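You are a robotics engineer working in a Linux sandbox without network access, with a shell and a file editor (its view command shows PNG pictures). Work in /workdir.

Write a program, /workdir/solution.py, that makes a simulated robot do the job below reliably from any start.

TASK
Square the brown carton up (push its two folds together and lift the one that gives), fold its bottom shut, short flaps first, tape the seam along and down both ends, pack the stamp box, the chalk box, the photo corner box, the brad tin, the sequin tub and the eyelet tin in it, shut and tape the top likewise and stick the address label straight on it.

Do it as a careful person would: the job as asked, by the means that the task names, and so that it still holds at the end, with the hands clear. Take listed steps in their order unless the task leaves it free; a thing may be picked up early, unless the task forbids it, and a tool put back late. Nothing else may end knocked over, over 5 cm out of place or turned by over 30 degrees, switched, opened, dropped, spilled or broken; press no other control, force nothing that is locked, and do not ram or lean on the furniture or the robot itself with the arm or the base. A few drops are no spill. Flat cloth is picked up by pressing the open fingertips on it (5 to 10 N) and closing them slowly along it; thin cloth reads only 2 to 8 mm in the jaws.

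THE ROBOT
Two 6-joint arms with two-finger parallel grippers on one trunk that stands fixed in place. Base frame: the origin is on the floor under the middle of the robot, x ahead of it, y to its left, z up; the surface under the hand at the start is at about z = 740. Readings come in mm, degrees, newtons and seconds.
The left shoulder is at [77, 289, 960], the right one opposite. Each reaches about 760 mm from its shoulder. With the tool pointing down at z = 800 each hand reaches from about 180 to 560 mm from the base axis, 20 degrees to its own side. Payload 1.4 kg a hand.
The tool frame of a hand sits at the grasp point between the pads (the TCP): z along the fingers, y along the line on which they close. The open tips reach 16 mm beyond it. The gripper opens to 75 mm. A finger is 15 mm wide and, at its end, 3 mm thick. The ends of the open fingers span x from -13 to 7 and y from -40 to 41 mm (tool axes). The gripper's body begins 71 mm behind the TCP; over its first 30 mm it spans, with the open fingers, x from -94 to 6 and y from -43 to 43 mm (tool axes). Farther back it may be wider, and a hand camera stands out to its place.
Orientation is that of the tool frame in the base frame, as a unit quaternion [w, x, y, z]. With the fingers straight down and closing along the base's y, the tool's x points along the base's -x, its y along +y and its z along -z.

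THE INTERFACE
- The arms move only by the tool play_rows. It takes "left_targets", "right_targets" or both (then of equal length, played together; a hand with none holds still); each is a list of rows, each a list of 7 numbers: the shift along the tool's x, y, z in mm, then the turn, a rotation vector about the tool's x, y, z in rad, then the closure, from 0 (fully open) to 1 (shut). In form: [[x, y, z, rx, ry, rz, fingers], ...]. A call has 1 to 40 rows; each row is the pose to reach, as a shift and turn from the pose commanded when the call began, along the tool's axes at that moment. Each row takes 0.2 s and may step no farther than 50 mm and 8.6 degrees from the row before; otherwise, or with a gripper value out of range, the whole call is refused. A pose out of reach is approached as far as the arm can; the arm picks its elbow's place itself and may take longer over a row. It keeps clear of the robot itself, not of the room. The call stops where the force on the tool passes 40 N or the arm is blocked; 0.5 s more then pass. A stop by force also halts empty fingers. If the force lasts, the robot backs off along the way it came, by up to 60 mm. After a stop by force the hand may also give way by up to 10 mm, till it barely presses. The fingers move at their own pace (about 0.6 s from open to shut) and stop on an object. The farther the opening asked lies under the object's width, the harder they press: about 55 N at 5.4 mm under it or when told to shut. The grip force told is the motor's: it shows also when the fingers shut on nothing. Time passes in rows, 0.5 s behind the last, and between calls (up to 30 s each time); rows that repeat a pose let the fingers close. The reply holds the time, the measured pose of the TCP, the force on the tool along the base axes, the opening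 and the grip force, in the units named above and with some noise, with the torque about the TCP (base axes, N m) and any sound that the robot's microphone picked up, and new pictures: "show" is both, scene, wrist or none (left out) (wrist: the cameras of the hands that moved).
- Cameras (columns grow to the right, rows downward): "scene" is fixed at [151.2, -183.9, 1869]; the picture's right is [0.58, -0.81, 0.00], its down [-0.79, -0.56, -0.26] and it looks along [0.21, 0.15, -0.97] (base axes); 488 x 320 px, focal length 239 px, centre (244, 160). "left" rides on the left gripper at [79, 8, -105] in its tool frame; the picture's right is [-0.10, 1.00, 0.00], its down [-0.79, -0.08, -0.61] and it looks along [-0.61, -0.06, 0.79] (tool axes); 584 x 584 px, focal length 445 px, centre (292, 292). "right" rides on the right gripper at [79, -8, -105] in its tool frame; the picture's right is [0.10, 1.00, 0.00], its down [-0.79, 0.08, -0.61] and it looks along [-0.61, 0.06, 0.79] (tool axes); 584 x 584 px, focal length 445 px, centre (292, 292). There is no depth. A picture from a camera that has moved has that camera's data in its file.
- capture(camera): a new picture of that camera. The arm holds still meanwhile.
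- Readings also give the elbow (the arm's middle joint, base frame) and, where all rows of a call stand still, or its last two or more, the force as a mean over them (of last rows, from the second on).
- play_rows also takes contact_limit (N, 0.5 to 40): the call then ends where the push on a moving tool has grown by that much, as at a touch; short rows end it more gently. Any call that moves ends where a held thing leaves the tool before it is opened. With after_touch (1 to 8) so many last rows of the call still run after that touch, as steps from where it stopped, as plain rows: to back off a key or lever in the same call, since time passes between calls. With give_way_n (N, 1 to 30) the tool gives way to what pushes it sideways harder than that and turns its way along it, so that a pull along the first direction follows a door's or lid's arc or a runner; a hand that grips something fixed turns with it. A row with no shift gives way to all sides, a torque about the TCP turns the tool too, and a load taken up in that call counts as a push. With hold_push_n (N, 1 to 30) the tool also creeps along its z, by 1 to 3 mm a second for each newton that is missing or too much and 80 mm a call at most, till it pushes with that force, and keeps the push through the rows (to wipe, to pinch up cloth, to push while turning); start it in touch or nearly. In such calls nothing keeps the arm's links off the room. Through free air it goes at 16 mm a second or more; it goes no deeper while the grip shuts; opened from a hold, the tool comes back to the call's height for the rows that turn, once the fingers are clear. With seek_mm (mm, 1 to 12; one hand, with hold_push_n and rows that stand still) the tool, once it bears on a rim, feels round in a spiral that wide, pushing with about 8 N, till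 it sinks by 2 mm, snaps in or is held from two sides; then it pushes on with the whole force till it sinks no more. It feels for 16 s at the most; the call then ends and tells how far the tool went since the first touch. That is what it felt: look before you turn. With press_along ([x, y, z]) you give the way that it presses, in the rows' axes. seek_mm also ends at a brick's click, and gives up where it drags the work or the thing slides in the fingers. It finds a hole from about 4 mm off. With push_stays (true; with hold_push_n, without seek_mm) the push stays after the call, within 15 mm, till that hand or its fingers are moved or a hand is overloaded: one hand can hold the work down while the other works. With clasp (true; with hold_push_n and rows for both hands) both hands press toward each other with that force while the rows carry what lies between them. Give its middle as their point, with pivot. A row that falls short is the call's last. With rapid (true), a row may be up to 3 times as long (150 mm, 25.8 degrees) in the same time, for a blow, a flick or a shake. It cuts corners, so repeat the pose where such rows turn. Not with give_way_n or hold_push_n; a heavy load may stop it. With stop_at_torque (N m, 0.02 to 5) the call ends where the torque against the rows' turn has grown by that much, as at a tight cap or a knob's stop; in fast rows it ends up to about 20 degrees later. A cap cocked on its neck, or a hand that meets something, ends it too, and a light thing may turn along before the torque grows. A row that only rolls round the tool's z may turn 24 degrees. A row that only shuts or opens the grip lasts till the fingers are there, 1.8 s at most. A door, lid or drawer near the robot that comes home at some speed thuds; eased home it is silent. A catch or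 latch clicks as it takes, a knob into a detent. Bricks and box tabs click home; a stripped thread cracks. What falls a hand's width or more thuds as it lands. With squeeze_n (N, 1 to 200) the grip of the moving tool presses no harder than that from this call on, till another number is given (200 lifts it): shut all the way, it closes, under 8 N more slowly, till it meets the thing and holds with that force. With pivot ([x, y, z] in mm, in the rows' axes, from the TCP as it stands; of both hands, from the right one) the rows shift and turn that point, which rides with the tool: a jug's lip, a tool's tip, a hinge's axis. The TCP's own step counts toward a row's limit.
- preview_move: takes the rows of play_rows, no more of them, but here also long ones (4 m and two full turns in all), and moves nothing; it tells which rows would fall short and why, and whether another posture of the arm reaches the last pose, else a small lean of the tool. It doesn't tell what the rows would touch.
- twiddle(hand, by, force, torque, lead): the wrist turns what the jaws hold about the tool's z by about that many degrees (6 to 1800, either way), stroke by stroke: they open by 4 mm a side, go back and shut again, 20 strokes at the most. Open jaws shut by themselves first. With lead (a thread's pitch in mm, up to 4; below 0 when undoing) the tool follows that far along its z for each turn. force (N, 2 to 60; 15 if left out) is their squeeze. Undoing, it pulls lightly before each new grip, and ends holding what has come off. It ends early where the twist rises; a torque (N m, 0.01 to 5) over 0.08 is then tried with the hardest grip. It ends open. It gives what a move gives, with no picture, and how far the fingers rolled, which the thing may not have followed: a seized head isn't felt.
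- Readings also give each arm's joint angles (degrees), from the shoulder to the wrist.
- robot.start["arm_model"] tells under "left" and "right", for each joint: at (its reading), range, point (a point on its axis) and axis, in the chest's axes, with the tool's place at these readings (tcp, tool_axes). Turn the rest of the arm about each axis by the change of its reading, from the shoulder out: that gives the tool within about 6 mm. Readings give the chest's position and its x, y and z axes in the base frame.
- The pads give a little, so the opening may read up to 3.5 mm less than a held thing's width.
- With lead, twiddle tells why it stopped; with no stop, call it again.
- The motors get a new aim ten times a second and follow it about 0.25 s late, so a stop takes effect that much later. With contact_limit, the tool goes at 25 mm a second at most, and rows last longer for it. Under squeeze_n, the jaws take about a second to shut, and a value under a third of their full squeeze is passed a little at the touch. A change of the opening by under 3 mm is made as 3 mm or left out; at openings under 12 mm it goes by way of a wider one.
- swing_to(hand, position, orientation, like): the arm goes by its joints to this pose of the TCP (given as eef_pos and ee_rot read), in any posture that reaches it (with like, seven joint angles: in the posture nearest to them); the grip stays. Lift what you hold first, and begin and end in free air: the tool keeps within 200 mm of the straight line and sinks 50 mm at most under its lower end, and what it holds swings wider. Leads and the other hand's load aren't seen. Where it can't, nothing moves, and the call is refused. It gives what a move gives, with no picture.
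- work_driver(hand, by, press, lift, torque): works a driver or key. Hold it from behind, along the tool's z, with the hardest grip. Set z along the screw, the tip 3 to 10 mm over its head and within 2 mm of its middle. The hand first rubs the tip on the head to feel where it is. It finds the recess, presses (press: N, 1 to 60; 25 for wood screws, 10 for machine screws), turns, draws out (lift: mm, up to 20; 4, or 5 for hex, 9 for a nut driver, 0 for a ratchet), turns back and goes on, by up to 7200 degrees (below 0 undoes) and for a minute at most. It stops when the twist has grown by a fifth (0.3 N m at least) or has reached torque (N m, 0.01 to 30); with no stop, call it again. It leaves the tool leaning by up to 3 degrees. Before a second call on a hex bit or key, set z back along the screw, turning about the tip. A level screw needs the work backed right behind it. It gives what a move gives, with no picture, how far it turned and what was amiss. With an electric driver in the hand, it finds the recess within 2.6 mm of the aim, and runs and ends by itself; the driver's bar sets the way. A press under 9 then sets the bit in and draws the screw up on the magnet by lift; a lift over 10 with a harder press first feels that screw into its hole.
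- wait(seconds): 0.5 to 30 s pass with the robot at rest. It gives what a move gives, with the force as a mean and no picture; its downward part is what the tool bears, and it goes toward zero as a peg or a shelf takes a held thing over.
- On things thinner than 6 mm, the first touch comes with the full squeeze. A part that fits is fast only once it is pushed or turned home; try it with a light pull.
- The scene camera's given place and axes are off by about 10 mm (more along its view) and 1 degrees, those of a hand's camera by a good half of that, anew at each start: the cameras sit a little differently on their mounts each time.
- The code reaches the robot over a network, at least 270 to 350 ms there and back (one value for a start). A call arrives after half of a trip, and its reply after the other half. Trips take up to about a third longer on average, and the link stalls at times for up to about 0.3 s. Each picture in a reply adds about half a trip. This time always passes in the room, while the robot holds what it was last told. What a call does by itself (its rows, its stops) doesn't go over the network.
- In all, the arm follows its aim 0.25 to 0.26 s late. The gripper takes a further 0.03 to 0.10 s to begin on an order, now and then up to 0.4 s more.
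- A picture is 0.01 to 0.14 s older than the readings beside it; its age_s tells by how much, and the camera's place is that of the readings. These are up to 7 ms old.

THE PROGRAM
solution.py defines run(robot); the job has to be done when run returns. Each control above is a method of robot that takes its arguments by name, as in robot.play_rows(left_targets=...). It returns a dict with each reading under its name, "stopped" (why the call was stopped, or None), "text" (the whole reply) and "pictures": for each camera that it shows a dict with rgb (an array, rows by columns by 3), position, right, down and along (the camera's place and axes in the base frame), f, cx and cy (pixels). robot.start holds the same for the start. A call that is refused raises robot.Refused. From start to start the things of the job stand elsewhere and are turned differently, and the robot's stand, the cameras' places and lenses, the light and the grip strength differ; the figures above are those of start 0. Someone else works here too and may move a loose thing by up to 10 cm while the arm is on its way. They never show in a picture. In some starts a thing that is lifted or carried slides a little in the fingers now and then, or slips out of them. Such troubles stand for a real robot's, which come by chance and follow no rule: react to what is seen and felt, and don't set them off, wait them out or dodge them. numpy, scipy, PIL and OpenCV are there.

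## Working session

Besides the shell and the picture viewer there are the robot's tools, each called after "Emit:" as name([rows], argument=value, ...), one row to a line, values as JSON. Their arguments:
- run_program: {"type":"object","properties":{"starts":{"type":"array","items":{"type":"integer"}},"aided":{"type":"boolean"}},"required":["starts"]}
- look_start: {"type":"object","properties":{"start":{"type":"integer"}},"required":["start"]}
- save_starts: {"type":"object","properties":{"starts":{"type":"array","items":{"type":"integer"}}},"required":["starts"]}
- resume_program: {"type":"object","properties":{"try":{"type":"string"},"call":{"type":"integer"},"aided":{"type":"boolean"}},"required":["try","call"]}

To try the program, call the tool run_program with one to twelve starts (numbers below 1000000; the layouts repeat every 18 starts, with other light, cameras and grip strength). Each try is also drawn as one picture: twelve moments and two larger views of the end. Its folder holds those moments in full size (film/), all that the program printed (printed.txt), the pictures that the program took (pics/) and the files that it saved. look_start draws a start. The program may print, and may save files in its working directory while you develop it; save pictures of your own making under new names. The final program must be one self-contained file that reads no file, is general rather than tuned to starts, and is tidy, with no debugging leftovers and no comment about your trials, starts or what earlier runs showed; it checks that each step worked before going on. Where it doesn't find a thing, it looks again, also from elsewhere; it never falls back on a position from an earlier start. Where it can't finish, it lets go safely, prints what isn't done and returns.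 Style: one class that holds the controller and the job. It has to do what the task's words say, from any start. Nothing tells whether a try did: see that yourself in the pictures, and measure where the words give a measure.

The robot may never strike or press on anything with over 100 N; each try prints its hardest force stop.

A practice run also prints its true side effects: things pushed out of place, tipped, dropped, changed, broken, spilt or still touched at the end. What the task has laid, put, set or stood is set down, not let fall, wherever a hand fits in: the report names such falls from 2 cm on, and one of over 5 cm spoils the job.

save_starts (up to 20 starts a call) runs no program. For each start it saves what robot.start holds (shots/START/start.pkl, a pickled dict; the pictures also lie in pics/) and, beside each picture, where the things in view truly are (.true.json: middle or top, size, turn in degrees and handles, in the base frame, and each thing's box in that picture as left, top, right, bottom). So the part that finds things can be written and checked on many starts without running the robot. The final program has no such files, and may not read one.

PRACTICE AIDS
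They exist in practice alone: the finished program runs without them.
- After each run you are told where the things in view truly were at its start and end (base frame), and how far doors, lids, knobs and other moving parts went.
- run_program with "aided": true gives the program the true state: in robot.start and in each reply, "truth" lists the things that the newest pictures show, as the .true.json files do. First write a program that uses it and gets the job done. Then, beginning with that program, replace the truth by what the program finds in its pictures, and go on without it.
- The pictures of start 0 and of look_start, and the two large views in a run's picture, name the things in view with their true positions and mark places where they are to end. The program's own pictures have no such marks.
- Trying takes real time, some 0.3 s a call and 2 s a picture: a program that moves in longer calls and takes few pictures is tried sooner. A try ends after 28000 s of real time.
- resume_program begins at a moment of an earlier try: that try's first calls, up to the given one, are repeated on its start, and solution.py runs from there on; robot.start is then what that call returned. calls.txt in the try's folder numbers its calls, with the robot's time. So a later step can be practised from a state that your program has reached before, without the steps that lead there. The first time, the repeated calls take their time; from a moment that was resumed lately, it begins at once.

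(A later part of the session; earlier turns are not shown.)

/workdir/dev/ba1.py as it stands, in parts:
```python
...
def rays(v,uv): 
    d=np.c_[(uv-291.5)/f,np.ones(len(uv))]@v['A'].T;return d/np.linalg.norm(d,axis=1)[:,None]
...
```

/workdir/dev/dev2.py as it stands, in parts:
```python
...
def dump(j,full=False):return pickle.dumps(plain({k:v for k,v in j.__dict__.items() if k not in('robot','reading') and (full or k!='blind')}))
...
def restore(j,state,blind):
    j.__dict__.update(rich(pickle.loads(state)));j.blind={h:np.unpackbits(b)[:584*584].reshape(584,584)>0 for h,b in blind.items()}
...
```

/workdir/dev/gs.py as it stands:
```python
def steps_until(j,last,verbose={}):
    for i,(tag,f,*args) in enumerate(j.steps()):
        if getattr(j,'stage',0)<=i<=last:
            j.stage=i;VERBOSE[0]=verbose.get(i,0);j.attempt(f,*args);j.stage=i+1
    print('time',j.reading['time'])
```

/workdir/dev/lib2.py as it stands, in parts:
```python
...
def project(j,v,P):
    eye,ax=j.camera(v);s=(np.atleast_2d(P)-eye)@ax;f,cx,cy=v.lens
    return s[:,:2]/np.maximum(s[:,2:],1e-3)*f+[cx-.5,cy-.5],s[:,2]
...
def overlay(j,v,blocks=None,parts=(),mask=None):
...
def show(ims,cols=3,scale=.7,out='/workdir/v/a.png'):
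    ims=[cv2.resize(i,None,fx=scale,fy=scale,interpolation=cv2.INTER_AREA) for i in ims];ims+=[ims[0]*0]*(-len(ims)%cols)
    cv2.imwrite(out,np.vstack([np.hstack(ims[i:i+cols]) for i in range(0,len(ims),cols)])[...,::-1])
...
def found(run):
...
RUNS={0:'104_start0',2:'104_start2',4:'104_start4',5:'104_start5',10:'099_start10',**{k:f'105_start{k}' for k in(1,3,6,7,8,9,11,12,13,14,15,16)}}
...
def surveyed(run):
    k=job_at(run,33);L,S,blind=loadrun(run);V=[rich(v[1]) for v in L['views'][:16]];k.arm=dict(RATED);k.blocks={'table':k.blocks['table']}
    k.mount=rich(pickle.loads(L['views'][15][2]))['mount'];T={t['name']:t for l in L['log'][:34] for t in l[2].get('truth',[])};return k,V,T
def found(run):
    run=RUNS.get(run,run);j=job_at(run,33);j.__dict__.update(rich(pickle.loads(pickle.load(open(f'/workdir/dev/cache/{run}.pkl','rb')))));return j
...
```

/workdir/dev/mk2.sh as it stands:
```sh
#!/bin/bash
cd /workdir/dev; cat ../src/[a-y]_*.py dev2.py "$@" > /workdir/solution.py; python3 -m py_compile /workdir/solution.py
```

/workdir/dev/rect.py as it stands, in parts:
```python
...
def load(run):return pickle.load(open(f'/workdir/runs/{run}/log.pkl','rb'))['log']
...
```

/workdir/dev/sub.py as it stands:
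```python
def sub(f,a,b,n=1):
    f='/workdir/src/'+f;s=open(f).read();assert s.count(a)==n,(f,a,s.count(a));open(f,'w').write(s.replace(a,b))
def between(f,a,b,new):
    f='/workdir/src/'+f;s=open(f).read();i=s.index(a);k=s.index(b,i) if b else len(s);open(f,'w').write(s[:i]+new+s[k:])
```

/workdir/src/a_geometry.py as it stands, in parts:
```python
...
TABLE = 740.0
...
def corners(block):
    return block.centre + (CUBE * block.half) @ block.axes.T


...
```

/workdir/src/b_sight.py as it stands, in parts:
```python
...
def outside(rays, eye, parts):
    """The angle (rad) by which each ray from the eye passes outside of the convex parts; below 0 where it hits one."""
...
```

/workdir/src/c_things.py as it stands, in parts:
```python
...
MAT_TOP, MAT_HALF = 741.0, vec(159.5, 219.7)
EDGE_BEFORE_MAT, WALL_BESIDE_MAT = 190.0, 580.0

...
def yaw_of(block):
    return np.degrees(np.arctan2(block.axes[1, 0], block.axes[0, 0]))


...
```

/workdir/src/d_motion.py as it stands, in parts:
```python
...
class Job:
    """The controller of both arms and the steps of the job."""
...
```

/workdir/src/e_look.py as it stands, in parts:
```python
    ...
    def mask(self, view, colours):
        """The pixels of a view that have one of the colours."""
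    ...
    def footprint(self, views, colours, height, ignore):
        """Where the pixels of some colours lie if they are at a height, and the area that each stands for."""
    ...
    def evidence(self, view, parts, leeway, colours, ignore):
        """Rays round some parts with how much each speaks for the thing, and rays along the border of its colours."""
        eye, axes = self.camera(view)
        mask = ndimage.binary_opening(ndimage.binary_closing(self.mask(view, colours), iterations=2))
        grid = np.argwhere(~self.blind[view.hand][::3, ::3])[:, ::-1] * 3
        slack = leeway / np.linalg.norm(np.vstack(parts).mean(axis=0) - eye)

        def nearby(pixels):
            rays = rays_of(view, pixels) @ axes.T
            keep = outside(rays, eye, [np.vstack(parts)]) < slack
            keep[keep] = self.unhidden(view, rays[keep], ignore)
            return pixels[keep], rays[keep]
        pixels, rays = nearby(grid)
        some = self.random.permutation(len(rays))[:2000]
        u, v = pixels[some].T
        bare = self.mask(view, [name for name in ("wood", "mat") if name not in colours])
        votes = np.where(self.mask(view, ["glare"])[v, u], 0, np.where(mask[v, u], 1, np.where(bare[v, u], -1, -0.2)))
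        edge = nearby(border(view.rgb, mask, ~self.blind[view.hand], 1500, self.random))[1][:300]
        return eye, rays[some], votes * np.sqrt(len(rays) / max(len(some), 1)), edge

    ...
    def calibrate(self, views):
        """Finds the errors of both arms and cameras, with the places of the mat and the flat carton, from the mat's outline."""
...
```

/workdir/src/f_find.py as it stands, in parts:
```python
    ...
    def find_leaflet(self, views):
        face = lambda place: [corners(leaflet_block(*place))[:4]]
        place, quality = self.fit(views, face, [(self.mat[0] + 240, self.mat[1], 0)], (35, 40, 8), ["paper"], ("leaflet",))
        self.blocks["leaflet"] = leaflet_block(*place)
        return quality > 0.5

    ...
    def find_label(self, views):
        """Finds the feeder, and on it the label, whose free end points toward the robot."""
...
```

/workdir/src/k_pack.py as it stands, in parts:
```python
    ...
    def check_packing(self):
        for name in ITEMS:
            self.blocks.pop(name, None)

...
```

View /workdir/v/a.png

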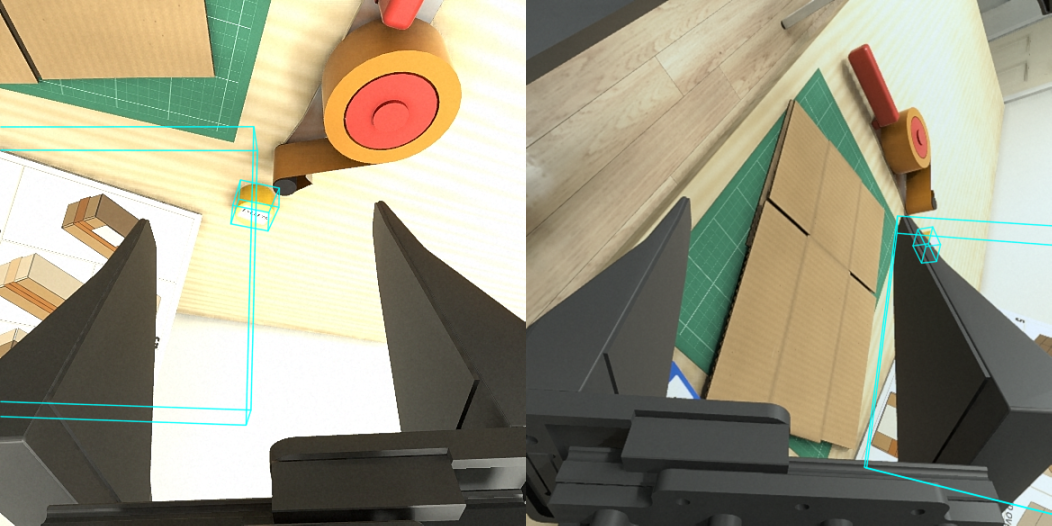

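```bash
cd /workdir/dev; cat > t6.py <<'E'
exec(open('lib2.py').read())
import json
TL={}
for f in glob.glob('/workdir/shots/*/pics/*.true.json'):
    d=json.load(open(f));d=d if isinstance(d,list) else d.get('things',d.get('truth'))
    for t in d:
        if 'leaflet' in t['name']:TL[int(f.split('/')[3])%18]=t
for k in range(17):
    j,V,T=surveyed(RUNS[k]);f=found(k);j.calibrate(V);t=T.get('carton leaflet',TL.get(k));b=f.blocks['leaflet']
    P=j.footprint(V,['wood'],TABLE,())[0];P=P[(abs(P[:,1]-j.mat[1]-330)<100)&(P[:,0]<1100)];h=np.histogram(P[:,0],np.arange(600,1100,10))[0]
    print(k,j.mat.round(),b.centre.round(),round(yaw_of(b)),t and (t['centre'],t['yaw']+90),'far',600+10*np.argmax(h<0.15*h[:8].mean())-round(j.mat[0]))
    pickle.dump((dump(j),{h:np.packbits(b) for h,b in j.blind.items()}),open(f'cache/cal{k}.pkl','wb'))
E
python3 t6.py; cat t5.py
```

```text
0 [373.  40.   0.] [696.  46. 860.] 8 ([704.0, 46.0, 873.0], 8.0) far 577
1 [323. -11.  -0.] [637. -11. 860.] 0 ([644.0, -10.0, 873.0], 0.0) far 587
2 [323. -10.   0.] [681.   9. 860.] 4 ([688.0, 7.0, 873.0], 4.0) far 597
3 [371.  40.   0.] [673.  90. 860.] -4 ([682.0, 90.0, 873.0], -3.0) far 609
4 [472.  90.  -0.] [842.   7. 860.] 11 None far 578
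5 [424. -60.   0.] [ 775. -123.  860.] -9 None far 606
6 [424.  39.   0.] [777. -39. 860.] 1 None far 586
7 [472.  90.  -0.] [752. 148. 860.] 16 None far 268
8 [473.  40.   0.] [779.  25. 860.] 1 None far 127
9 [373. -10.  -0.] [714.  49. 860.] 9 ([720.0, 49.0, 873.0], 9.0) far 587
10 [423.  40.   0.] [740.  41. 860.] 0 None far 487
11 [372. -10.  -0.] [697.  47. 860.] -5 ([703.0, 47.0, 873.0], -5.0) far 588
12 [473.  91.  -0.] [800. 115. 860.] 2 None far 127
13 [424.  88.   0.] [740.  91. 860.] 1 None far 576
14 [523.  41.  -0.] [832. 113. 860.] 7 None far 77
15 [523. -10.   0.] [838. -67. 860.] -10 None far 77
16 [424. -10.  -0.] [801. -66. 860.] 3 None far 616
exec(open('lib2.py').read())
_settle=settle
def settle(m,s,l,sc):
    b=_settle(m,s,l,sc)
    if len(s)>20:AG[0]=np.mean(np.abs(m(b))<2)
    return b
AG=[0]
_fit=Job.fit
def fit(j,*a):
    r=_fit(j,*a);j.q=r[1];return r
Job.fit=fit
for a in sys.argv[1:]:
    run=RUNS.get(int(a) if a.isdigit() else a,a);j,V,T=surveyed(run);t0=time.time()
    try:j.calibrate(V)
    except Trouble as e:print(a,e,AG[0]);continue
    o=[]
    for n in('leaflet','feeder','gun',*ITEMS):
        ok=j.find(n,V);t=T.get({'gun':'red tape gun','feeder':'address label'}.get(n,n))
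        if not ok:o.append(f'{n[:5]}:FAIL{j.q:.2f}');continue
        if n=='leaflet':b=j.blocks[n];o.append(f"leaf {(b.centre-b.axes@(LEAFLET_HALF*[1,0,1]))[:2].round()} {yaw_of(b):.0f} q{j.q:.2f}");continue
        if t is None:o.append(f'{n[:5]}:?');continue
        p,y=(j.label[:2],j.label[2]-90) if n=='feeder' else (j.blocks[n].centre[:2],yaw_of(j.blocks[n]))
        e=np.linalg.norm(p-t['centre'][:2]);ey=0 if n in ITEMS and is_round(n) else wrap(y-t['yaw'],360 if n=='gun' else 180)
        if e>4 or abs(ey)>3 or j.q<.75:o.append(f'{n[:5]}:{e:.0f}/{ey:.0f} q{j.q:.2f}')
    if 'gun' in j.blocks:j.gun_home=gun_place(j.blocks['gun'])
    pickle.dump(dump(j),open(f'/workdir/dev/cache/{run}.pkl','wb'))
    print(a,f'ag{AG[0]:.2f} mat',j.mat.round(),*o,f'{time.time()-t0:.0f}s',flush=True)
```

```bash
cd /workdir/dev; python3 - <<'E'
exec(open('sub.py').read())
sub('e_look.py','''            keep = outside(rays, eye, [np.vstack(parts)]) < slack
''','''            keep = outside(rays, eye, [np.vstack(parts)]) < slack
            if "paper" in colours:
                keep &= rays[:, 2] * (self.mat[0] + EDGE_BEYOND_MAT - eye[0]) < rays[:, 0] * (TABLE - eye[2])
''')
sub('e_look.py','''np.where(self.mask(view, ["glare"])[v, u], 0, np.where(mask[v, u], 1, np.where(bare[v, u], -1, -0.2)))''','''np.where(mask[v, u], 1, np.where(bare[v, u], -1, np.where(self.mask(view, ["glare"])[v, u], 0, -0.2)))''')
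sub('e_look.py','''speaks for the thing, and rays along the border of its colours."""''','''speaks for the thing, and rays along the border of its colours.

        Paper is judged only against the table, since the room behind it is white too.
        """''')
sub('c_things.py','EDGE_BEFORE_MAT, WALL_BESIDE_MAT = 190.0, 580.0','EDGE_BEFORE_MAT, EDGE_BEYOND_MAT, WALL_BESIDE_MAT = 190.0, 560.0, 580.0')
sub('f_find.py','[(self.mat[0] + 240, self.mat[1], 0)], (35, 40, 8)','[(self.mat[0] + 280, self.mat[1], 0)], (35, 45, 7)')
s=open('lib2.py').read()
s+='''
def calibrated(k):
    j,V,T=surveyed(RUNS[k]);st,bl=pickle.load(open(f'/workdir/dev/cache/cal{k}.pkl','rb'));restore(j,st,bl);return j,V,T
'''
open('lib2.py','w').write(s)
E
cat > t6.py <<'E'
exec(open('lib2.py').read())
_fit=Job.fit
def fit(j,*a):r=_fit(j,*a);print('q',round(r[1],2),end=' ');return r
Job.fit=fit
ims=[]
for k in range(17):
    j,V,T=calibrated(k);f=found(k);j.find_leaflet(V);b=j.blocks['leaflet'];print(k,(b.centre-[*j.mat[:2],0]).round(),round(yaw_of(b)),'old',(f.blocks['leaflet'].centre-b.centre).round(),round(yaw_of(f.blocks['leaflet'])),end=' ');j.find_label(V);print(j.label,f.label)
    if k in(7,4,14):
        sc=[np.linalg.norm(project(j,v,b.centre)[0][0]-[292,200]) if project(j,v,b.centre)[1][0]>0 else 1e9 for v in V];ims.append(overlay(j,V[np.argmin(sc)],{},[corners(b)[:4]]))
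show(ims,3,.6)
E
python3 t6.py
```

```text
q 0.79 0 [323.   6. 860.] 8 old [-0. -0.  0.] 8 q 0.77 q 0.95 [ 482.4 -378.8   30.2] [ 482.3 -378.7   30.3]
q 0.79 1 [314.  -0. 860.] 0 old [1. 0. 0.] 0 q 0.73 q 0.97 [ 442.8 -409.1   -0. ] [ 442.8 -409.1   -0. ]
q 0.8 2 [358.  19. 860.] 4 old [-1.  0.  0.] 4 q 0.83 q 0.95 [ 411.3 -466.8   20.7] [ 411.3 -466.9   20.7]
q 0.83 3 [301.  49. 860.] -4 old [-0. -0.  0.] -4 q 0.73 q 0.97 [ 485.4 -399.7    2.2] [ 485.5 -399.7    2.2]
q 0.82 4 [370. -83. 860.] 11 old [0. 0. 0.] 11 q 0.7 q 0.96 [ 596.8 -330.9   -1.5] [ 596.8 -330.9   -1.5]
q 0.85 5 [351. -64. 860.] -9 old [0. 0. 0.] -9 q 0.86 q 0.93 [ 616.2 -448.5   -3.7] [ 616.4 -448.5   -3.6]
q 0.88 6 [353. -78. 860.] 1 old [1. 0. 0.] 1 q 0.76 q 0.96 [ 594.2 -345.3   10.5] [ 594.2 -345.3   10.5]
q 0.87 7 [341. -21. 860.] -11 old [-62.  80.   0.] 16 q 0.88 q 0.95 [ 643.2 -325.   -18.6] [ 643.4 -325.1  -18.8]
q 0.86 8 [304. -16. 860.] 1 old [2. 1. 0.] 1 q 0.8 q 0.96 [ 705.4 -276.1  -15.7] [ 705.4 -276.1  -15.6]
q 0.82 9 [340.  58. 860.] 8 old [1. 1. 0.] 9 q 0.72 q 0.97 [ 549.5 -318.7  -16.6] [ 549.5 -318.7  -16.5]
q 0.84 10 [315.  -0. 860.] 0 old [2. 0. 0.] 0 q 0.76 q 0.96 [ 544.5 -358.1    0.1] [ 544.5 -358.1    0.2]
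q 0.84 11 [323.  56. 860.] -5 old [1. 1. 0.] -5 q 0.76 q 0.97 [ 482.6 -342.9    5.6] [ 482.5 -342.9    5.6]
q 0.82 12 [326.  23. 860.] 2 old [1. 2. 0.] 2 q 0.8 q 0.93 [ 647.6 -305.    12.1] [ 647.7 -305.    11.9]
q 0.82 13 [315.  -0. 860.] 0 old [1. 3. 0.] 1 q 0.72 q 0.95 [ 546.7 -308.6    0.5] [ 546.7 -308.6    0.4]
q 0.82 14 [309.  73. 860.] 6 old [ 1. -1.  0.] 7 q 0.78 q 0.96 [ 608.1 -375.2   -1.3] [ 608.  -375.2   -1.3]
q 0.86 15 [316. -56. 860.] -9 old [-1. -0.  0.] -10 q 0.77 q 0.91 [ 683.6 -429.6   15.6] [ 683.1 -429.7   15.7]
q 0.87 16 [375. -57. 860.] 3 old [2. 0. 0.] 3 q 0.76 q 0.94 [ 501.2 -451.   -34.3] [ 501.2 -450.9  -34.4]
```

```bash
cd /workdir/dev; cat > g5.py <<'E'
def experiment(j):
    j.check_packing();j.stage=23
    steps_until(j,26,{23:2,24:2,25:1})
E
./mk2.sh gs.py g5.py; export OMP_NUM_THREADS=1; (python3 t5.py 0 1 2 3 4 5 6 7 8 9 10 11 12 13 14 15 16 > /tmp/o0.txt 2>&1; python3 t2.py 1 26 0 1 2 3 4 5 6 7 8 9 10 11 12 13 14 15 16 > /tmp/o1.txt 2>&1 ) > /dev/null 2>&1 &
```

```text
(no output)
```

Emit:
resume_program(try="108_start0", call=498, aided=true)

```text
start 0: the program ran to its end; ended at 2201 s after 191 calls; force stops 0; side effects: none; picture: runs/109_start0/film.png
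truly, at the start (base frame, mm): stamp box middle [253.0, -226.0, 755.0], turned -111.0 degrees; brown carton inside top [291.0, 99.0, 825.0], turned -78.0 degrees; chalk box middle [398.0, -221.0, 751.0], turned -35.0 degrees; photo corner box middle [530.0, -193.0, 758.0], turned -120.0 degrees; brad tin middle [317.0, -395.0, 752.0], turned 94.0 degrees; sequin tub middle [615.0, -235.0, 759.0], turned 104.0 degrees; eyelet tin middle [593.0, 504.0, 755.0], turned -25.0 degrees; address label middle [485.0, -379.0, 815.0], turned -60.0 degrees; brown carton back bottom flap middle [280.0, -67.0, 753.0], turned to 0.0 degrees (shut 90.0, open 0.0); brown carton back wall middle [369.0, -47.0, 753.0], turned to 178.0 degrees (shut 90.0, open 0.0); brown carton left wall middle [329.0, 138.0, 750.0], turned to 2.0 degrees (shut 90.0, open 0.0); brown carton left bottom flap middle [243.0, 119.0, 750.0], turned to 0.0 degrees (shut 90.0, open 0.0); brown carton front bottom flap middle [246.0, 89.0, 743.0], turned to 0.0 degrees (shut 90.0, open 0.0); brown carton left top flap middle [414.0, 157.0, 750.0], turned to 0.0 degrees (shut 90.0, open 0.0); brown carton front top flap middle [424.0, 128.0, 743.0], turned to 0.0 degrees (shut 90.0, open 0.0); brown carton back top flap middle [458.0, -28.0, 753.0], turned to 0.0 degrees (shut 90.0, open 0.0)
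truly, at the end (base frame, mm): address label middle [449.0, 6.0, 846.0], turned -53.0 degrees; red tape gun middle [397.0, 328.0, 769.0], turned -1.0 degrees; brown carton front top flap middle [397.0, 74.0, 844.0], turned to 90.1 degrees (shut 90.0, open 0.0); label feeder middle [507.0, -366.0, 777.0], turned -60.0 degrees; brown carton left top flap middle [366.0, -2.0, 841.0], turned to 90.0 degrees (shut 90.0, open 0.0); brown carton back top flap middle [448.0, 9.0, 844.0], turned to 90.3 degrees (shut 90.0, open 0.0); brown carton left wall middle [334.0, -27.0, 794.0], turned to 90.0 degrees (shut 90.0, open 0.0); brown carton back wall middle [473.0, -23.0, 794.0], turned to 90.0 degrees (shut 90.0, open 0.0)
truly, parts that move: brown carton back bottom flap turns from 90 (shut) to 0 (open) degrees: 0 at the start, 0 to 90 on the way, 89.9 at the end; brown carton back wall turns from 90 (shut) to 0 (open) degrees: 178 at the start, 87.9 to 178 on the way, 90 at the end; brown carton left wall turns from 90 (shut) to 0 (open) degrees: 2 at the start, 2 to 92.1 on the way, 90 at the end; brown carton left bottom flap turns from 90 (shut) to 0 (open) degrees: 0 at the start, 0 to 89.8 on the way, 89.7 at the end; brown carton front bottom flap turns from 90 (shut) to 0 (open) degrees: 0 at the start, 0 to 90.1 on the way, 89.9 at the end; brown carton left top flap turns from 90 (shut) to 0 (open) degrees: 0 at the start, -0.1 to 138.9 on the way, 90 at the end; brown carton front top flap turns from 90 (shut) to 0 (open) degrees: 0 at the start, -0.1 to 90.3 on the way, 90.1 at the end; brown carton back top flap turns from 90 (shut) to 0 (open) degrees: 0 at the start, -1.4 to 90.3 on the way, 90.3 at the end
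813] e[-2 0 -2] F[-5 1 3] W90/90 [372.0, 107.0, 794.0] 38.0 90
  [152] r[ 454 -397 824] e[ 5 -0 9] F[-6 1 6] W90/90 [372.0, 107.0, 794.0] 38.0 90
  [153] r[ 395 -423 907] e[-2 4 -8] F[ 2 2 -6] W90/90 [372.0, 107.0, 794.0] 38.0 90
  [154] r[419 -7 959] e[1 0 2] F[-2 -7 -1] W90/90 [372.0, 107.0, 794.0] 38.0 90
  [155] r[420 -6 920] e[-2 -1 -2] F[ 0 -0 4] W90/90 [372.0, 107.0, 794.0] 38.0 90
  [156] r[413 -13 855] e[-0 -2 1] F[ 1 -0 4] W90/90 [372.0, 107.0, 794.0] 38.0 90
  [157] l[465 26 866] e[ -8 -9 -11] F[-11  6 -1] W90/90 [372.0, 107.0, 794.0] 38.0 90
  [158] l[468 35 848] e[-5 0 1] F[ 5 -4 9] W90/90 [372.0, 106.0, 794.0] 38.0 90
  [159] r[413 -15 852] e[-1 -4 -4] F[ 4 3 -4] W90/90 [372.0, 106.0, 794.0] 38.0 90
  [160] r[366 -50 872] e[-0 -2 -5] F[ 5 3 -5] W90/90 [372.0, 106.0, 794.0] 38.0 90
  [161] r[ 259 -338 949] e[ 0 2 -0] F[ 0 2 -6] W90/90 [372.0, 106.0, 794.0] 38.0 90
  [162] l[473 32 886] e[ 1 -3 9] F[-3 -0 -4] W90/90 [372.0, 106.0, 794.0] 38.0 90
  [163] l[415 -37 873] e[-9 -9 -4] F[ 8 -7 1] W90/90 [372.0, 106.0, 794.0] 38.0 90
  [164] l[421 -26 848] e[-3 2 1] F[-1 -1 13] W90/90 [372.0, 106.0, 794.0] 38.0 90
  [165] l[425 -28 879] e[ 1 -0 2] F[-2 -0 -4] W90/90 [372.0, 106.0, 794.0] 38.0 90
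  [166] l[394 -2 873] e[-6 -5 -4] F[ 7 -6 0] W90/90 [372.0, 106.0, 794.0] 38.0 90
  [167] l[394  5 849] e[-6 1 2] F[-0 -1 15] W90/90 [372.0, 106.0, 794.0] 38.0 90
  [168] l[398  1 878] e[-1 -3 1] F[-1 0 -5] W90/90 [372.0, 106.0, 794.0] 38.0 90
  [169] l[448 -8 865] e[-10 -5 -12] F[-9 7 -2] W90/90 [372.0, 106.0, 794.0] 38.0 90
  [170] l[453 -0 848] e[-4 2 1] F[ 1 -1 12] W90/90 [372.0, 106.0, 794.0] 38.0 90
  [171] l[460 -6 887] e[ 3 -3 10] F[-2 0 -4] W90/90 [372.0, 106.0, 794.0] 38.0 90
  [172] l[425 20 872] e[-8 -9 -5] F[ 7 -7 0] W90/90 [372.0, 106.0, 794.0] 38.0 90
  [173] l[431 32 848] e[-2 3 1] F[ 1 -0 13] W90/90 [372.0, 106.0, 794.0] 38.0 90
  [174] l[435 29 880] e[ 2 -0 3] F[-0 -1 -4] W90/90 [372.0, 106.0, 794.0] 38.0 90
  [175] l[483 16 867] e[ -8 -7 -10] F[-11  6 -2] W90/90 [372.0, 106.0, 794.0] 38.0 90
  [176] l[484 25 848] e[-7 1 1] F[ 1 -0 12] W90/90 [372.0, 106.0, 794.0] 38.0 90
  [177] l[491 20 887] e[ 1 -3 10] F[-1 1 -4] W90/90 [372.0, 106.0, 794.0] 38.0 90
  [178] l[459 46 872] e[-7 -9 -5] F[ 8 -6 1] W90/90 [372.0, 106.0, 794.0] 38.0 90
  [179] l[463 57 848] e[-3 2 1] F[ 1 -0 13] W90/90 [372.0, 106.0, 794.0] 38.0 90
  [180] l[467 55 899] e[ 0 -0 2] F[-2 0 -4] W90/90 [372.0, 106.0, 794.0] 38.0 90
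stick_label 143-180
return_gun 180-191
time 2200.4
```

```bash
cd /workdir/dev; head -100 ../runs/109_start0/printed.txt | cut -c1-170 | grep -v "^$" | awk 'NR<=75' ; cat /tmp/o0.txt
```

```text
state 1.7000000000000455 /workdir/runs/108_start0/states2.pkl
  [1] l[261 338 950] e[ 2 -2 0] F[ 0 -0 3] W88/- B90/-/90/- T84/78/0/0 [322.0, -33.0, 794.0] 119.0 90
  [2] r[330 -41 940] e[ 1 2 -2] F[-6 -2 -1] W88/92 B90/-/90/- T84/78/0/0 [322.0, -33.0, 794.0] 119.0 90
  [3] r[308 -9 900] e[-0 -2 -0] F[ 2 -1 4] W88/92 B90/-/90/- T84/78/0/0 [322.0, -33.0, 794.0] 119.0 90
  [4] r[307 -8 899] e[-1 -2 -1] F[ 0 -2 4] W88/92 B90/-/90/- T84/78/0/0 [322.0, -33.0, 794.0] 119.0 90
  [5] r[403 203 898] e[-1 1 -2] F[ -9 -14 -1] W88/92 B90/90/90/- T84/78/0/0 [384.0, 187.0, 794.0] 38.0 90
  [6] r[404 201 899] e[-0 -1 -1] F[ -8 -14 -3] W88/92 B90/90/90/- T84/78/0/0 [384.0, 187.0, 794.0] 38.0 90
  [7] r[374 174 943] e[ 3 -2 0] F[ 8 11 1] W88/92 B90/90/90/- T84/78/0/0 [384.0, 187.0, 794.0] 38.0 90
  [8] l[297 291 984] e[ 3 -4 0] F[5 1 4] W88/92 B90/90/90/- T84/78/0/0 [384.0, 187.0, 794.0] 38.0 90
  [9] r[ 297 -15 1007] e[-2 1 1] F[4 7 3] W88/92 B90/90/90/90 T84/78/0/0 [384.0, 187.0, 794.0] 38.0 90
  [11] box [436. 125.  38.  94.] [85.  0. 85.  0.] q0.96 err[-2.4 -1.1  0. ] -0.1 W88/92 B90/90/90/90 T84/78/0/0
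  [12] l[260 336 948] e[ 1 -4 -1] F[-6 -2 -4] W88/92 B-/90/90/90 T84/78/0/0 [384.0, 187.0, 794.0] 38.0 90
  [13] r[347 159 936] e[-1 -0 -6] F[0 1 4] W88/92 B-/90/90/90 T84/78/0/0 [384.0, 187.0, 794.0] 38.0 90
  [14] r[380 187 900] e[-2 1 0] F[ -8 -10 -1] W88/92 B-/90/90/90 T84/78/0/0 [384.0, 187.0, 794.0] 38.0 90
  [15] r[381 187 901] e[-1 1 1] F[ -6 -10  0] W88/92 B-/90/90/90 T84/78/-0/0 [384.0, 188.0, 794.0] 38.0 90
  [16] r[416 155 905] e[10 -1 21] F[-5 -2 18] W88/92 B-/90/90/90 T86/80/25/0 [398.0, 184.0, 810.0] 35.0 96
  [17] r[394 178 902] e[3 3 4] F[-7 -9 -1] W88/92 B-/90/90/90 T86/78/14/0 [386.0, 188.0, 797.0] 39.0 91
  [18] r[392 174 900] e[ 2 -0 2] F[-7 -9 -1] W88/92 B-/90/90/90 T86/78/14/0 [385.0, 188.0, 794.0] 39.0 90
  [19] r[367 140 943] e[3 0 4] F[7 8 0] W88/92 B-/90/90/90 T86/78/14/0 [385.0, 188.0, 794.0] 39.0 90
In fold_long_flaps, no hand reaches the flap.
  [20] l[261 337 950] e[ 3 -3 1] F[-5 -1 -1] r[374 149 932] e[ 3 -0 4] F[ 6 6 -1] W88/92 B-/90/90/90 T86/78/14/0 [385.0, 188.0, 794.0] 39.0 90
  [21] l[261 334 950] e[ 1 -3 0] F[-6 0 -3] W88/92 B-/90/90/90 T86/78/14/0 [385.0, 188.0, 794.0] 39.0 90
  [22] l[262 334 950] e[ 1 -3 0] F[-6 0 -3] W88/92 B-/90/90/90 T86/78/14/0 [385.0, 188.0, 794.0] 39.0 90
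  [23] r[373 149 932] e[-0 -0 0] F[ 5 6 -2] W88/92 B-/90/90/90 T86/78/14/0 [385.0, 188.0, 794.0] 39.0 90
  [24] r[375 150 980] e[ 1 2 -2] F[ 2 1 -5] W88/92 B-/90/90/90 T86/78/14/0 [385.0, 188.0, 794.0] 39.0 90
  [25] l[ 304 267 1008] e[ 2 -5 -1] F[-1 0 -4] W88/92 B-/90/90/90 T86/78/14/0 [385.0, 188.0, 794.0] 39.0 90
  [26] r[ 303 -14 1007] e[-1 2 1] F[-0 2 -3] W88/92 B-/90/90/90 T86/78/14/0 [385.0, 188.0, 794.0] 39.0 90
    fit n2 wide0 q0.82 [414.4 134.7  62.8  87.8] [85.  0. 85.  0.]
  [28] box [434. 126.  39.  92.] [85. 17. 85.  0.] q0.91 err[-3.9  0.9  0. ] -0.5 W88/92 B-/90/90/90 T86/78/14/0
  [29] r[ 258 -341 947] e[-1 -1 -2] F[6 1 1] W88/92 B-/90/90/90 T86/78/14/0 [385.0, 188.0, 794.0] 39.0 90
  [30] l[451 27 944] e[ -3 -10  2] F[-2 3 -5] W88/92 B-/90/90/90 T86/78/14/0 [385.0, 188.0, 794.0] 39.0 90
  [31] l[483 67 887] e[ -4  3 -13] F[ 1 -2 3] W88/92 B-/90/90/90 T86/78/14/0 [385.0, 188.0, 794.0] 39.0 90
  [32] l[485 65 887] e[ -1  1 -13] F[-0 -3 5] W88/92 B-/90/90/90 T86/78/14/-1 [384.0, 193.0, 794.0] 38.0 90
  [33] l[451 50 886] e[ -1  1 -14] F[10 -8 -3] W88/92 B-/90/90/90 T86/78/14/-1 [352.0, 180.0, 794.0] 37.0 90
  [34] l[452 50 885] e[ -1  1 -15] F[0 0 0] W88/92 B-/90/90/90 T86/78/14/-1 [352.0, 180.0, 794.0] 37.0 90
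  [35] l[416 24 936] e[-3 2 -6] F[-1 2 -4] W88/92 B-/90/90/90 T86/78/14/-1 [352.0, 180.0, 794.0] 37.0 90
  [36] l[ 295 219 1015] e[ 0 -5 -0] F[ 3 -4 3] W88/92 B-/90/90/90 T86/78/14/-1 [352.0, 180.0, 794.0] 37.0 90
  [37] r[ 270 -24 1008] e[-2 2 -1] F[-5 -8 -4] W88/92 B-/90/90/90 T86/78/14/-1 [352.0, 180.0, 794.0] 37.0 90
  [39] box [404. 118.  38.  92.] [85. 15. 85.  0.] q0.96 err[0.2 1.8 0. ] 0.5 W88/92 B-/90/90/90 T86/78/14/-1
  [40] r[ 258 -341 950] e[-0 -1 1] F[8 0 2] W88/92 B-/90/90/90 T86/78/14/-1 [352.0, 180.0, 794.0] 37.0 90
  [41] l[492 82 938] e[ -9 -7 -14] F[-13  8 -5] W88/92 B-/90/90/90 T86/78/14/-1 [352.0, 180.0, 794.0] 37.0 90
  [42] l[530 108 905] e[ 4 -0 5] F[10 -7 2] W88/92 B-/90/90/90 T86/78/14/-1 [352.0, 180.0, 794.0] 37.0 90
  [43] l[529 108 904] e[4 0 4] F[10 -6 3] W88/92 B-/90/90/90 T86/78/14/1 [355.0, 179.0, 794.0] 37.0 90
  [44] l[497 138 906] e[-4 -1 22] F[-1 -5 14] W91/89 B-/90/90/90 T86/81/9/25 [348.0, 186.0, 793.0] 37.0 85
  [45] l[521 117 903] e[ 5 -2 5] F[-10  5 -2] W91/88 B-/90/90/90 T88/84/3/16 [365.0, 185.0, 794.0] 36.0 90
  [46] l[517 119 898] e[ 0 -0 0] F[-8 5 -2] W91/88 B-/90/90/90 T88/84/3/16 [365.0, 185.0, 794.0] 36.0 90
  [47] l[486 113 951] e[2 1 3] F[-0 2 -5] W92/88 B-/90/90/90 T88/84/3/16 [365.0, 185.0, 794.0] 36.0 90
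  [48] l[ 299 225 1015] e[ 1 -4 -1] F[ 5 -2 3] W92/88 B-/90/90/90 T88/84/3/16 [365.0, 185.0, 794.0] 36.0 90
  [49] r[ 271 -16 1008] e[-1 3 -0] F[-6 -6 -4] W92/88 B-/90/90/90 T88/84/3/16 [365.0, 185.0, 794.0] 36.0 90
  [51] box [410. 118.  36.  88.] [85.  5. 85. 18.] q0.97 err[-0.9  0.7  0. ] 0.4 W92/88 B-/90/90/90 T88/84/3/16
In fold_long_flaps, a flap has not taken its crease.
  [52] l[ 298 225 1015] e[ 0 -4 -2] F[ 4 -1 3] r[ 271 -15 1009] e[-1 4 -0] F[-4 -5 -4] W92/88 B-/90/90/90 T88/84/3/16 [365.0, 185.0, 794.0] 36.0 90
  [53] l[ 297 224 1015] e[-0 -0 -0] F[0 1 0] W92/88 B-/90/-/90 T88/84/3/16 [365.0, 185.0, 794.0] 36.0 90
  [54] l[ 297 224 1015] e[-0 -0 -0] F[-0 1 -1] W92/88 B-/90/-/90 T88/84/3/16 [365.0, 185.0, 794.0] 36.0 90
  [55] r[ 271 -14 1009] e[0 0 0] F[-2 -2 -1] W92/88 B-/90/-/90 T88/84/3/16 [365.0, 185.0, 794.0] 36.0 90
  [56] r[ 241 -55 1008] e[ 1 -1 -1] F[4 5 4] W92/88 B-/90/-/90 T88/84/3/16 [365.0, 185.0, 794.0] 36.0 90
  [57] l[ 294 236 1009] e[ 2 -6 -1] F[ 4 -3 4] W92/88 B-/90/-/90 T88/84/3/16 [365.0, 185.0, 794.0] 36.0 90
  [58] r[ 277 -19 1006] e[-1 2 -3] F[-6 -5 -6] W92/88 B-/90/-/90 T88/84/3/16 [365.0, 185.0, 794.0] 36.0 90
  [60] box [409. 119.  37.  88.] [85.  5. 85. 18.] q0.96 err[-2.5  1.9  0. ] 0.6 W92/88 B-/90/-/90 T88/84/3/16
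  [61] r[ 257 -340 949] e[-1 -0 -0] F[7 0 1] W92/88 B-/90/90/- T88/84/3/16 [365.0, 185.0, 794.0] 36.0 90
  [62] l[406 55 939] e[-5 -6 -7] F[-6 7 -2] W92/88 B-/90/90/- T88/84/3/16 [365.0, 185.0, 794.0] 36.0 90
  [63] l[444 63 898] e[-1 -2 1] F[ 1 -2 4] W92/88 B-/90/90/- T88/84/3/16 [365.0, 185.0, 794.0] 36.0 90
  [64] l[445 63 896] e[-1 -3 -1] F[-0 -2 4] W92/88 B-/90/-/- T88/84/3/18 [365.0, 185.0, 794.0] 36.0 90
  [65] l[437 -34 896] e[-3 3 -1] F[-8 11 -1] W92/88 B-/90/90/- T88/84/4/17 [352.0, 88.0, 794.0] 39.0 90
  [66] l[437 -36 894] e[-3 1 -3] F[-7 9 -2] W92/88 B-/90/90/- T88/84/4/17 [352.0, 88.0, 794.0] 39.0 90
  [67] l[406 -45 950] e[-0 -1 3] F[ 1 2 -5] W92/88 B-/90/90/- T88/84/4/17 [352.0, 88.0, 794.0] 39.0 90
  [68] l[ 289 127 1012] e[-3 -3 -2] F[ 2 -5 2] W92/88 B-/90/90/- T88/84/4/17 [352.0, 88.0, 794.0] 39.0 90
  [69] r[ 275 -121 1013] e[0 2 1] F[-1 0 -4] W92/88 B-/90/90/- T88/84/4/17 [352.0, 88.0, 794.0] 39.0 90
  [71] box [401.  24.  38.  88.] [85.  4. 85. 17.] q0.96 err[0.8 2.3 0. ] -0.6 W92/88 B-/90/90/90 T88/84/4/17
  [72] l[261 337 948] e[ 2 -3 -1] F[1 0 3] W92/88 B-/90/90/90 T88/84/4/17 [352.0, 88.0, 794.0] 39.0 90
  [73] r[401 120 946] e[-1 -1 -6] F[ -9 -12 -4] W92/88 B-/90/90/90 T88/84/4/17 [352.0, 88.0, 794.0] 39.0 90
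  [74] r[424 143 900] e[ 0 0 -0] F[-11 -12 -2] W92/88 B-/90/90/90 T88/84/4/17 [352.0, 88.0, 794.0] 39.0 90
  [75] r[426 145 902] e[2 2 2] F[-12 -12 -1] W92/88 B-/90/-/90 T88/84/4/17 [351.0, 89.0, 794.0] 38.0 90
  [76] r[449 112 884] e[ 3 -3 -0] F[-1 -1 9] W90/90 B-/90/-/90 T86/87/44/17 [350.0, 85.0, 794.0] 39.0 90
  [77] r[436 134 901] e[4 2 3] F[-9 -9 0] W90/90 B-/90/-/90 T84/83/18/17 [352.0, 88.0, 794.0] 38.0 90
0 ag0.94 mat [373.  40.   0.] leaf [608.  34.] 8 q0.79 13s
1 ag0.96 mat [323. -11.  -0.] leaf [548. -11.] 0 q0.79 brad :3/0 q0.72 12s
2 ag0.91 mat [323. -10.   0.] leaf [593.   3.] 4 q0.80 photo:2/0 q0.73 brad :2/0 q0.73 11s
3 ag0.99 mat [371.  40.   0.] leaf [584.  95.] -4 q0.83 stamp:2/1 q0.68 chalk:6/-0 q0.70 photo:4/0 q0.68 brad :3/0 q0.70 sequi:4/0 q0.85 11s
4 ag0.97 mat [472.  90.  -0.] leaf [755. -11.] 11 q0.82 stamp:2/-0 q0.75 chalk:1/-0 q0.74 brad :3/0 q0.74 eyele:1/0 q0.74 10s
5 ag0.91 mat [424. -60.   0.] leaf [ 687. -110.] -9 q0.85 10s
6 ag0.93 mat [424.  39.   0.] leaf [687. -41.] 1 q0.88 photo:2/-0 q0.65 10s
7 ag0.99 mat [472.  90.  -0.] leaf [726.  86.] -11 q0.87 chalk:4/1 q0.89 photo:4/0 q0.85 brad :3/0 q0.72 10s
8 ag0.94 mat [473.  40.   0.] leaf [688.  22.] 1 q0.86 photo:2/-0 q0.72 brad :2/0 q0.73 eyele:1/0 q0.75 10s
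9 ag0.95 mat [373. -10.  -0.] leaf [625.  35.] 8 q0.82 brad :2/0 q0.73 10s
10 ag0.94 mat [423.  40.   0.] leaf [649.  41.] -0 q0.84 10s
11 ag0.97 mat [372. -10.  -0.] leaf [607.  54.] -5 q0.84 photo:3/-0 q0.73 brad :4/0 q0.71 10s
12 ag0.95 mat [473.  91.  -0.] leaf [710. 111.] 2 q0.82 feede:6/0 q0.93 chalk:5/-0 q0.79 brad :5/0 q0.73 10s
13 ag0.82 mat [424.  88.   0.] leaf [650.  88.] 0 q0.82 stamp:7/3 q0.77 chalk:9/1 q0.69 photo:4/1 q0.67 eyele:1/0 q0.74 10s
14 ag0.93 mat [523.  41.  -0.] leaf [743. 104.] 6 q0.82 eyele:1/0 q0.71 12s
15 ag0.98 mat [523. -10.   0.] leaf [751. -52.] -9 q0.86 stamp:2/0 q0.71 brad :2/0 q0.75 eyele:1/0 q0.67 13s
16 ag0.95 mat [424. -10.  -0.] leaf [710. -72.] 3 q0.87 photo:3/-2 q0.66 brad :2/0 q0.70 13s
```

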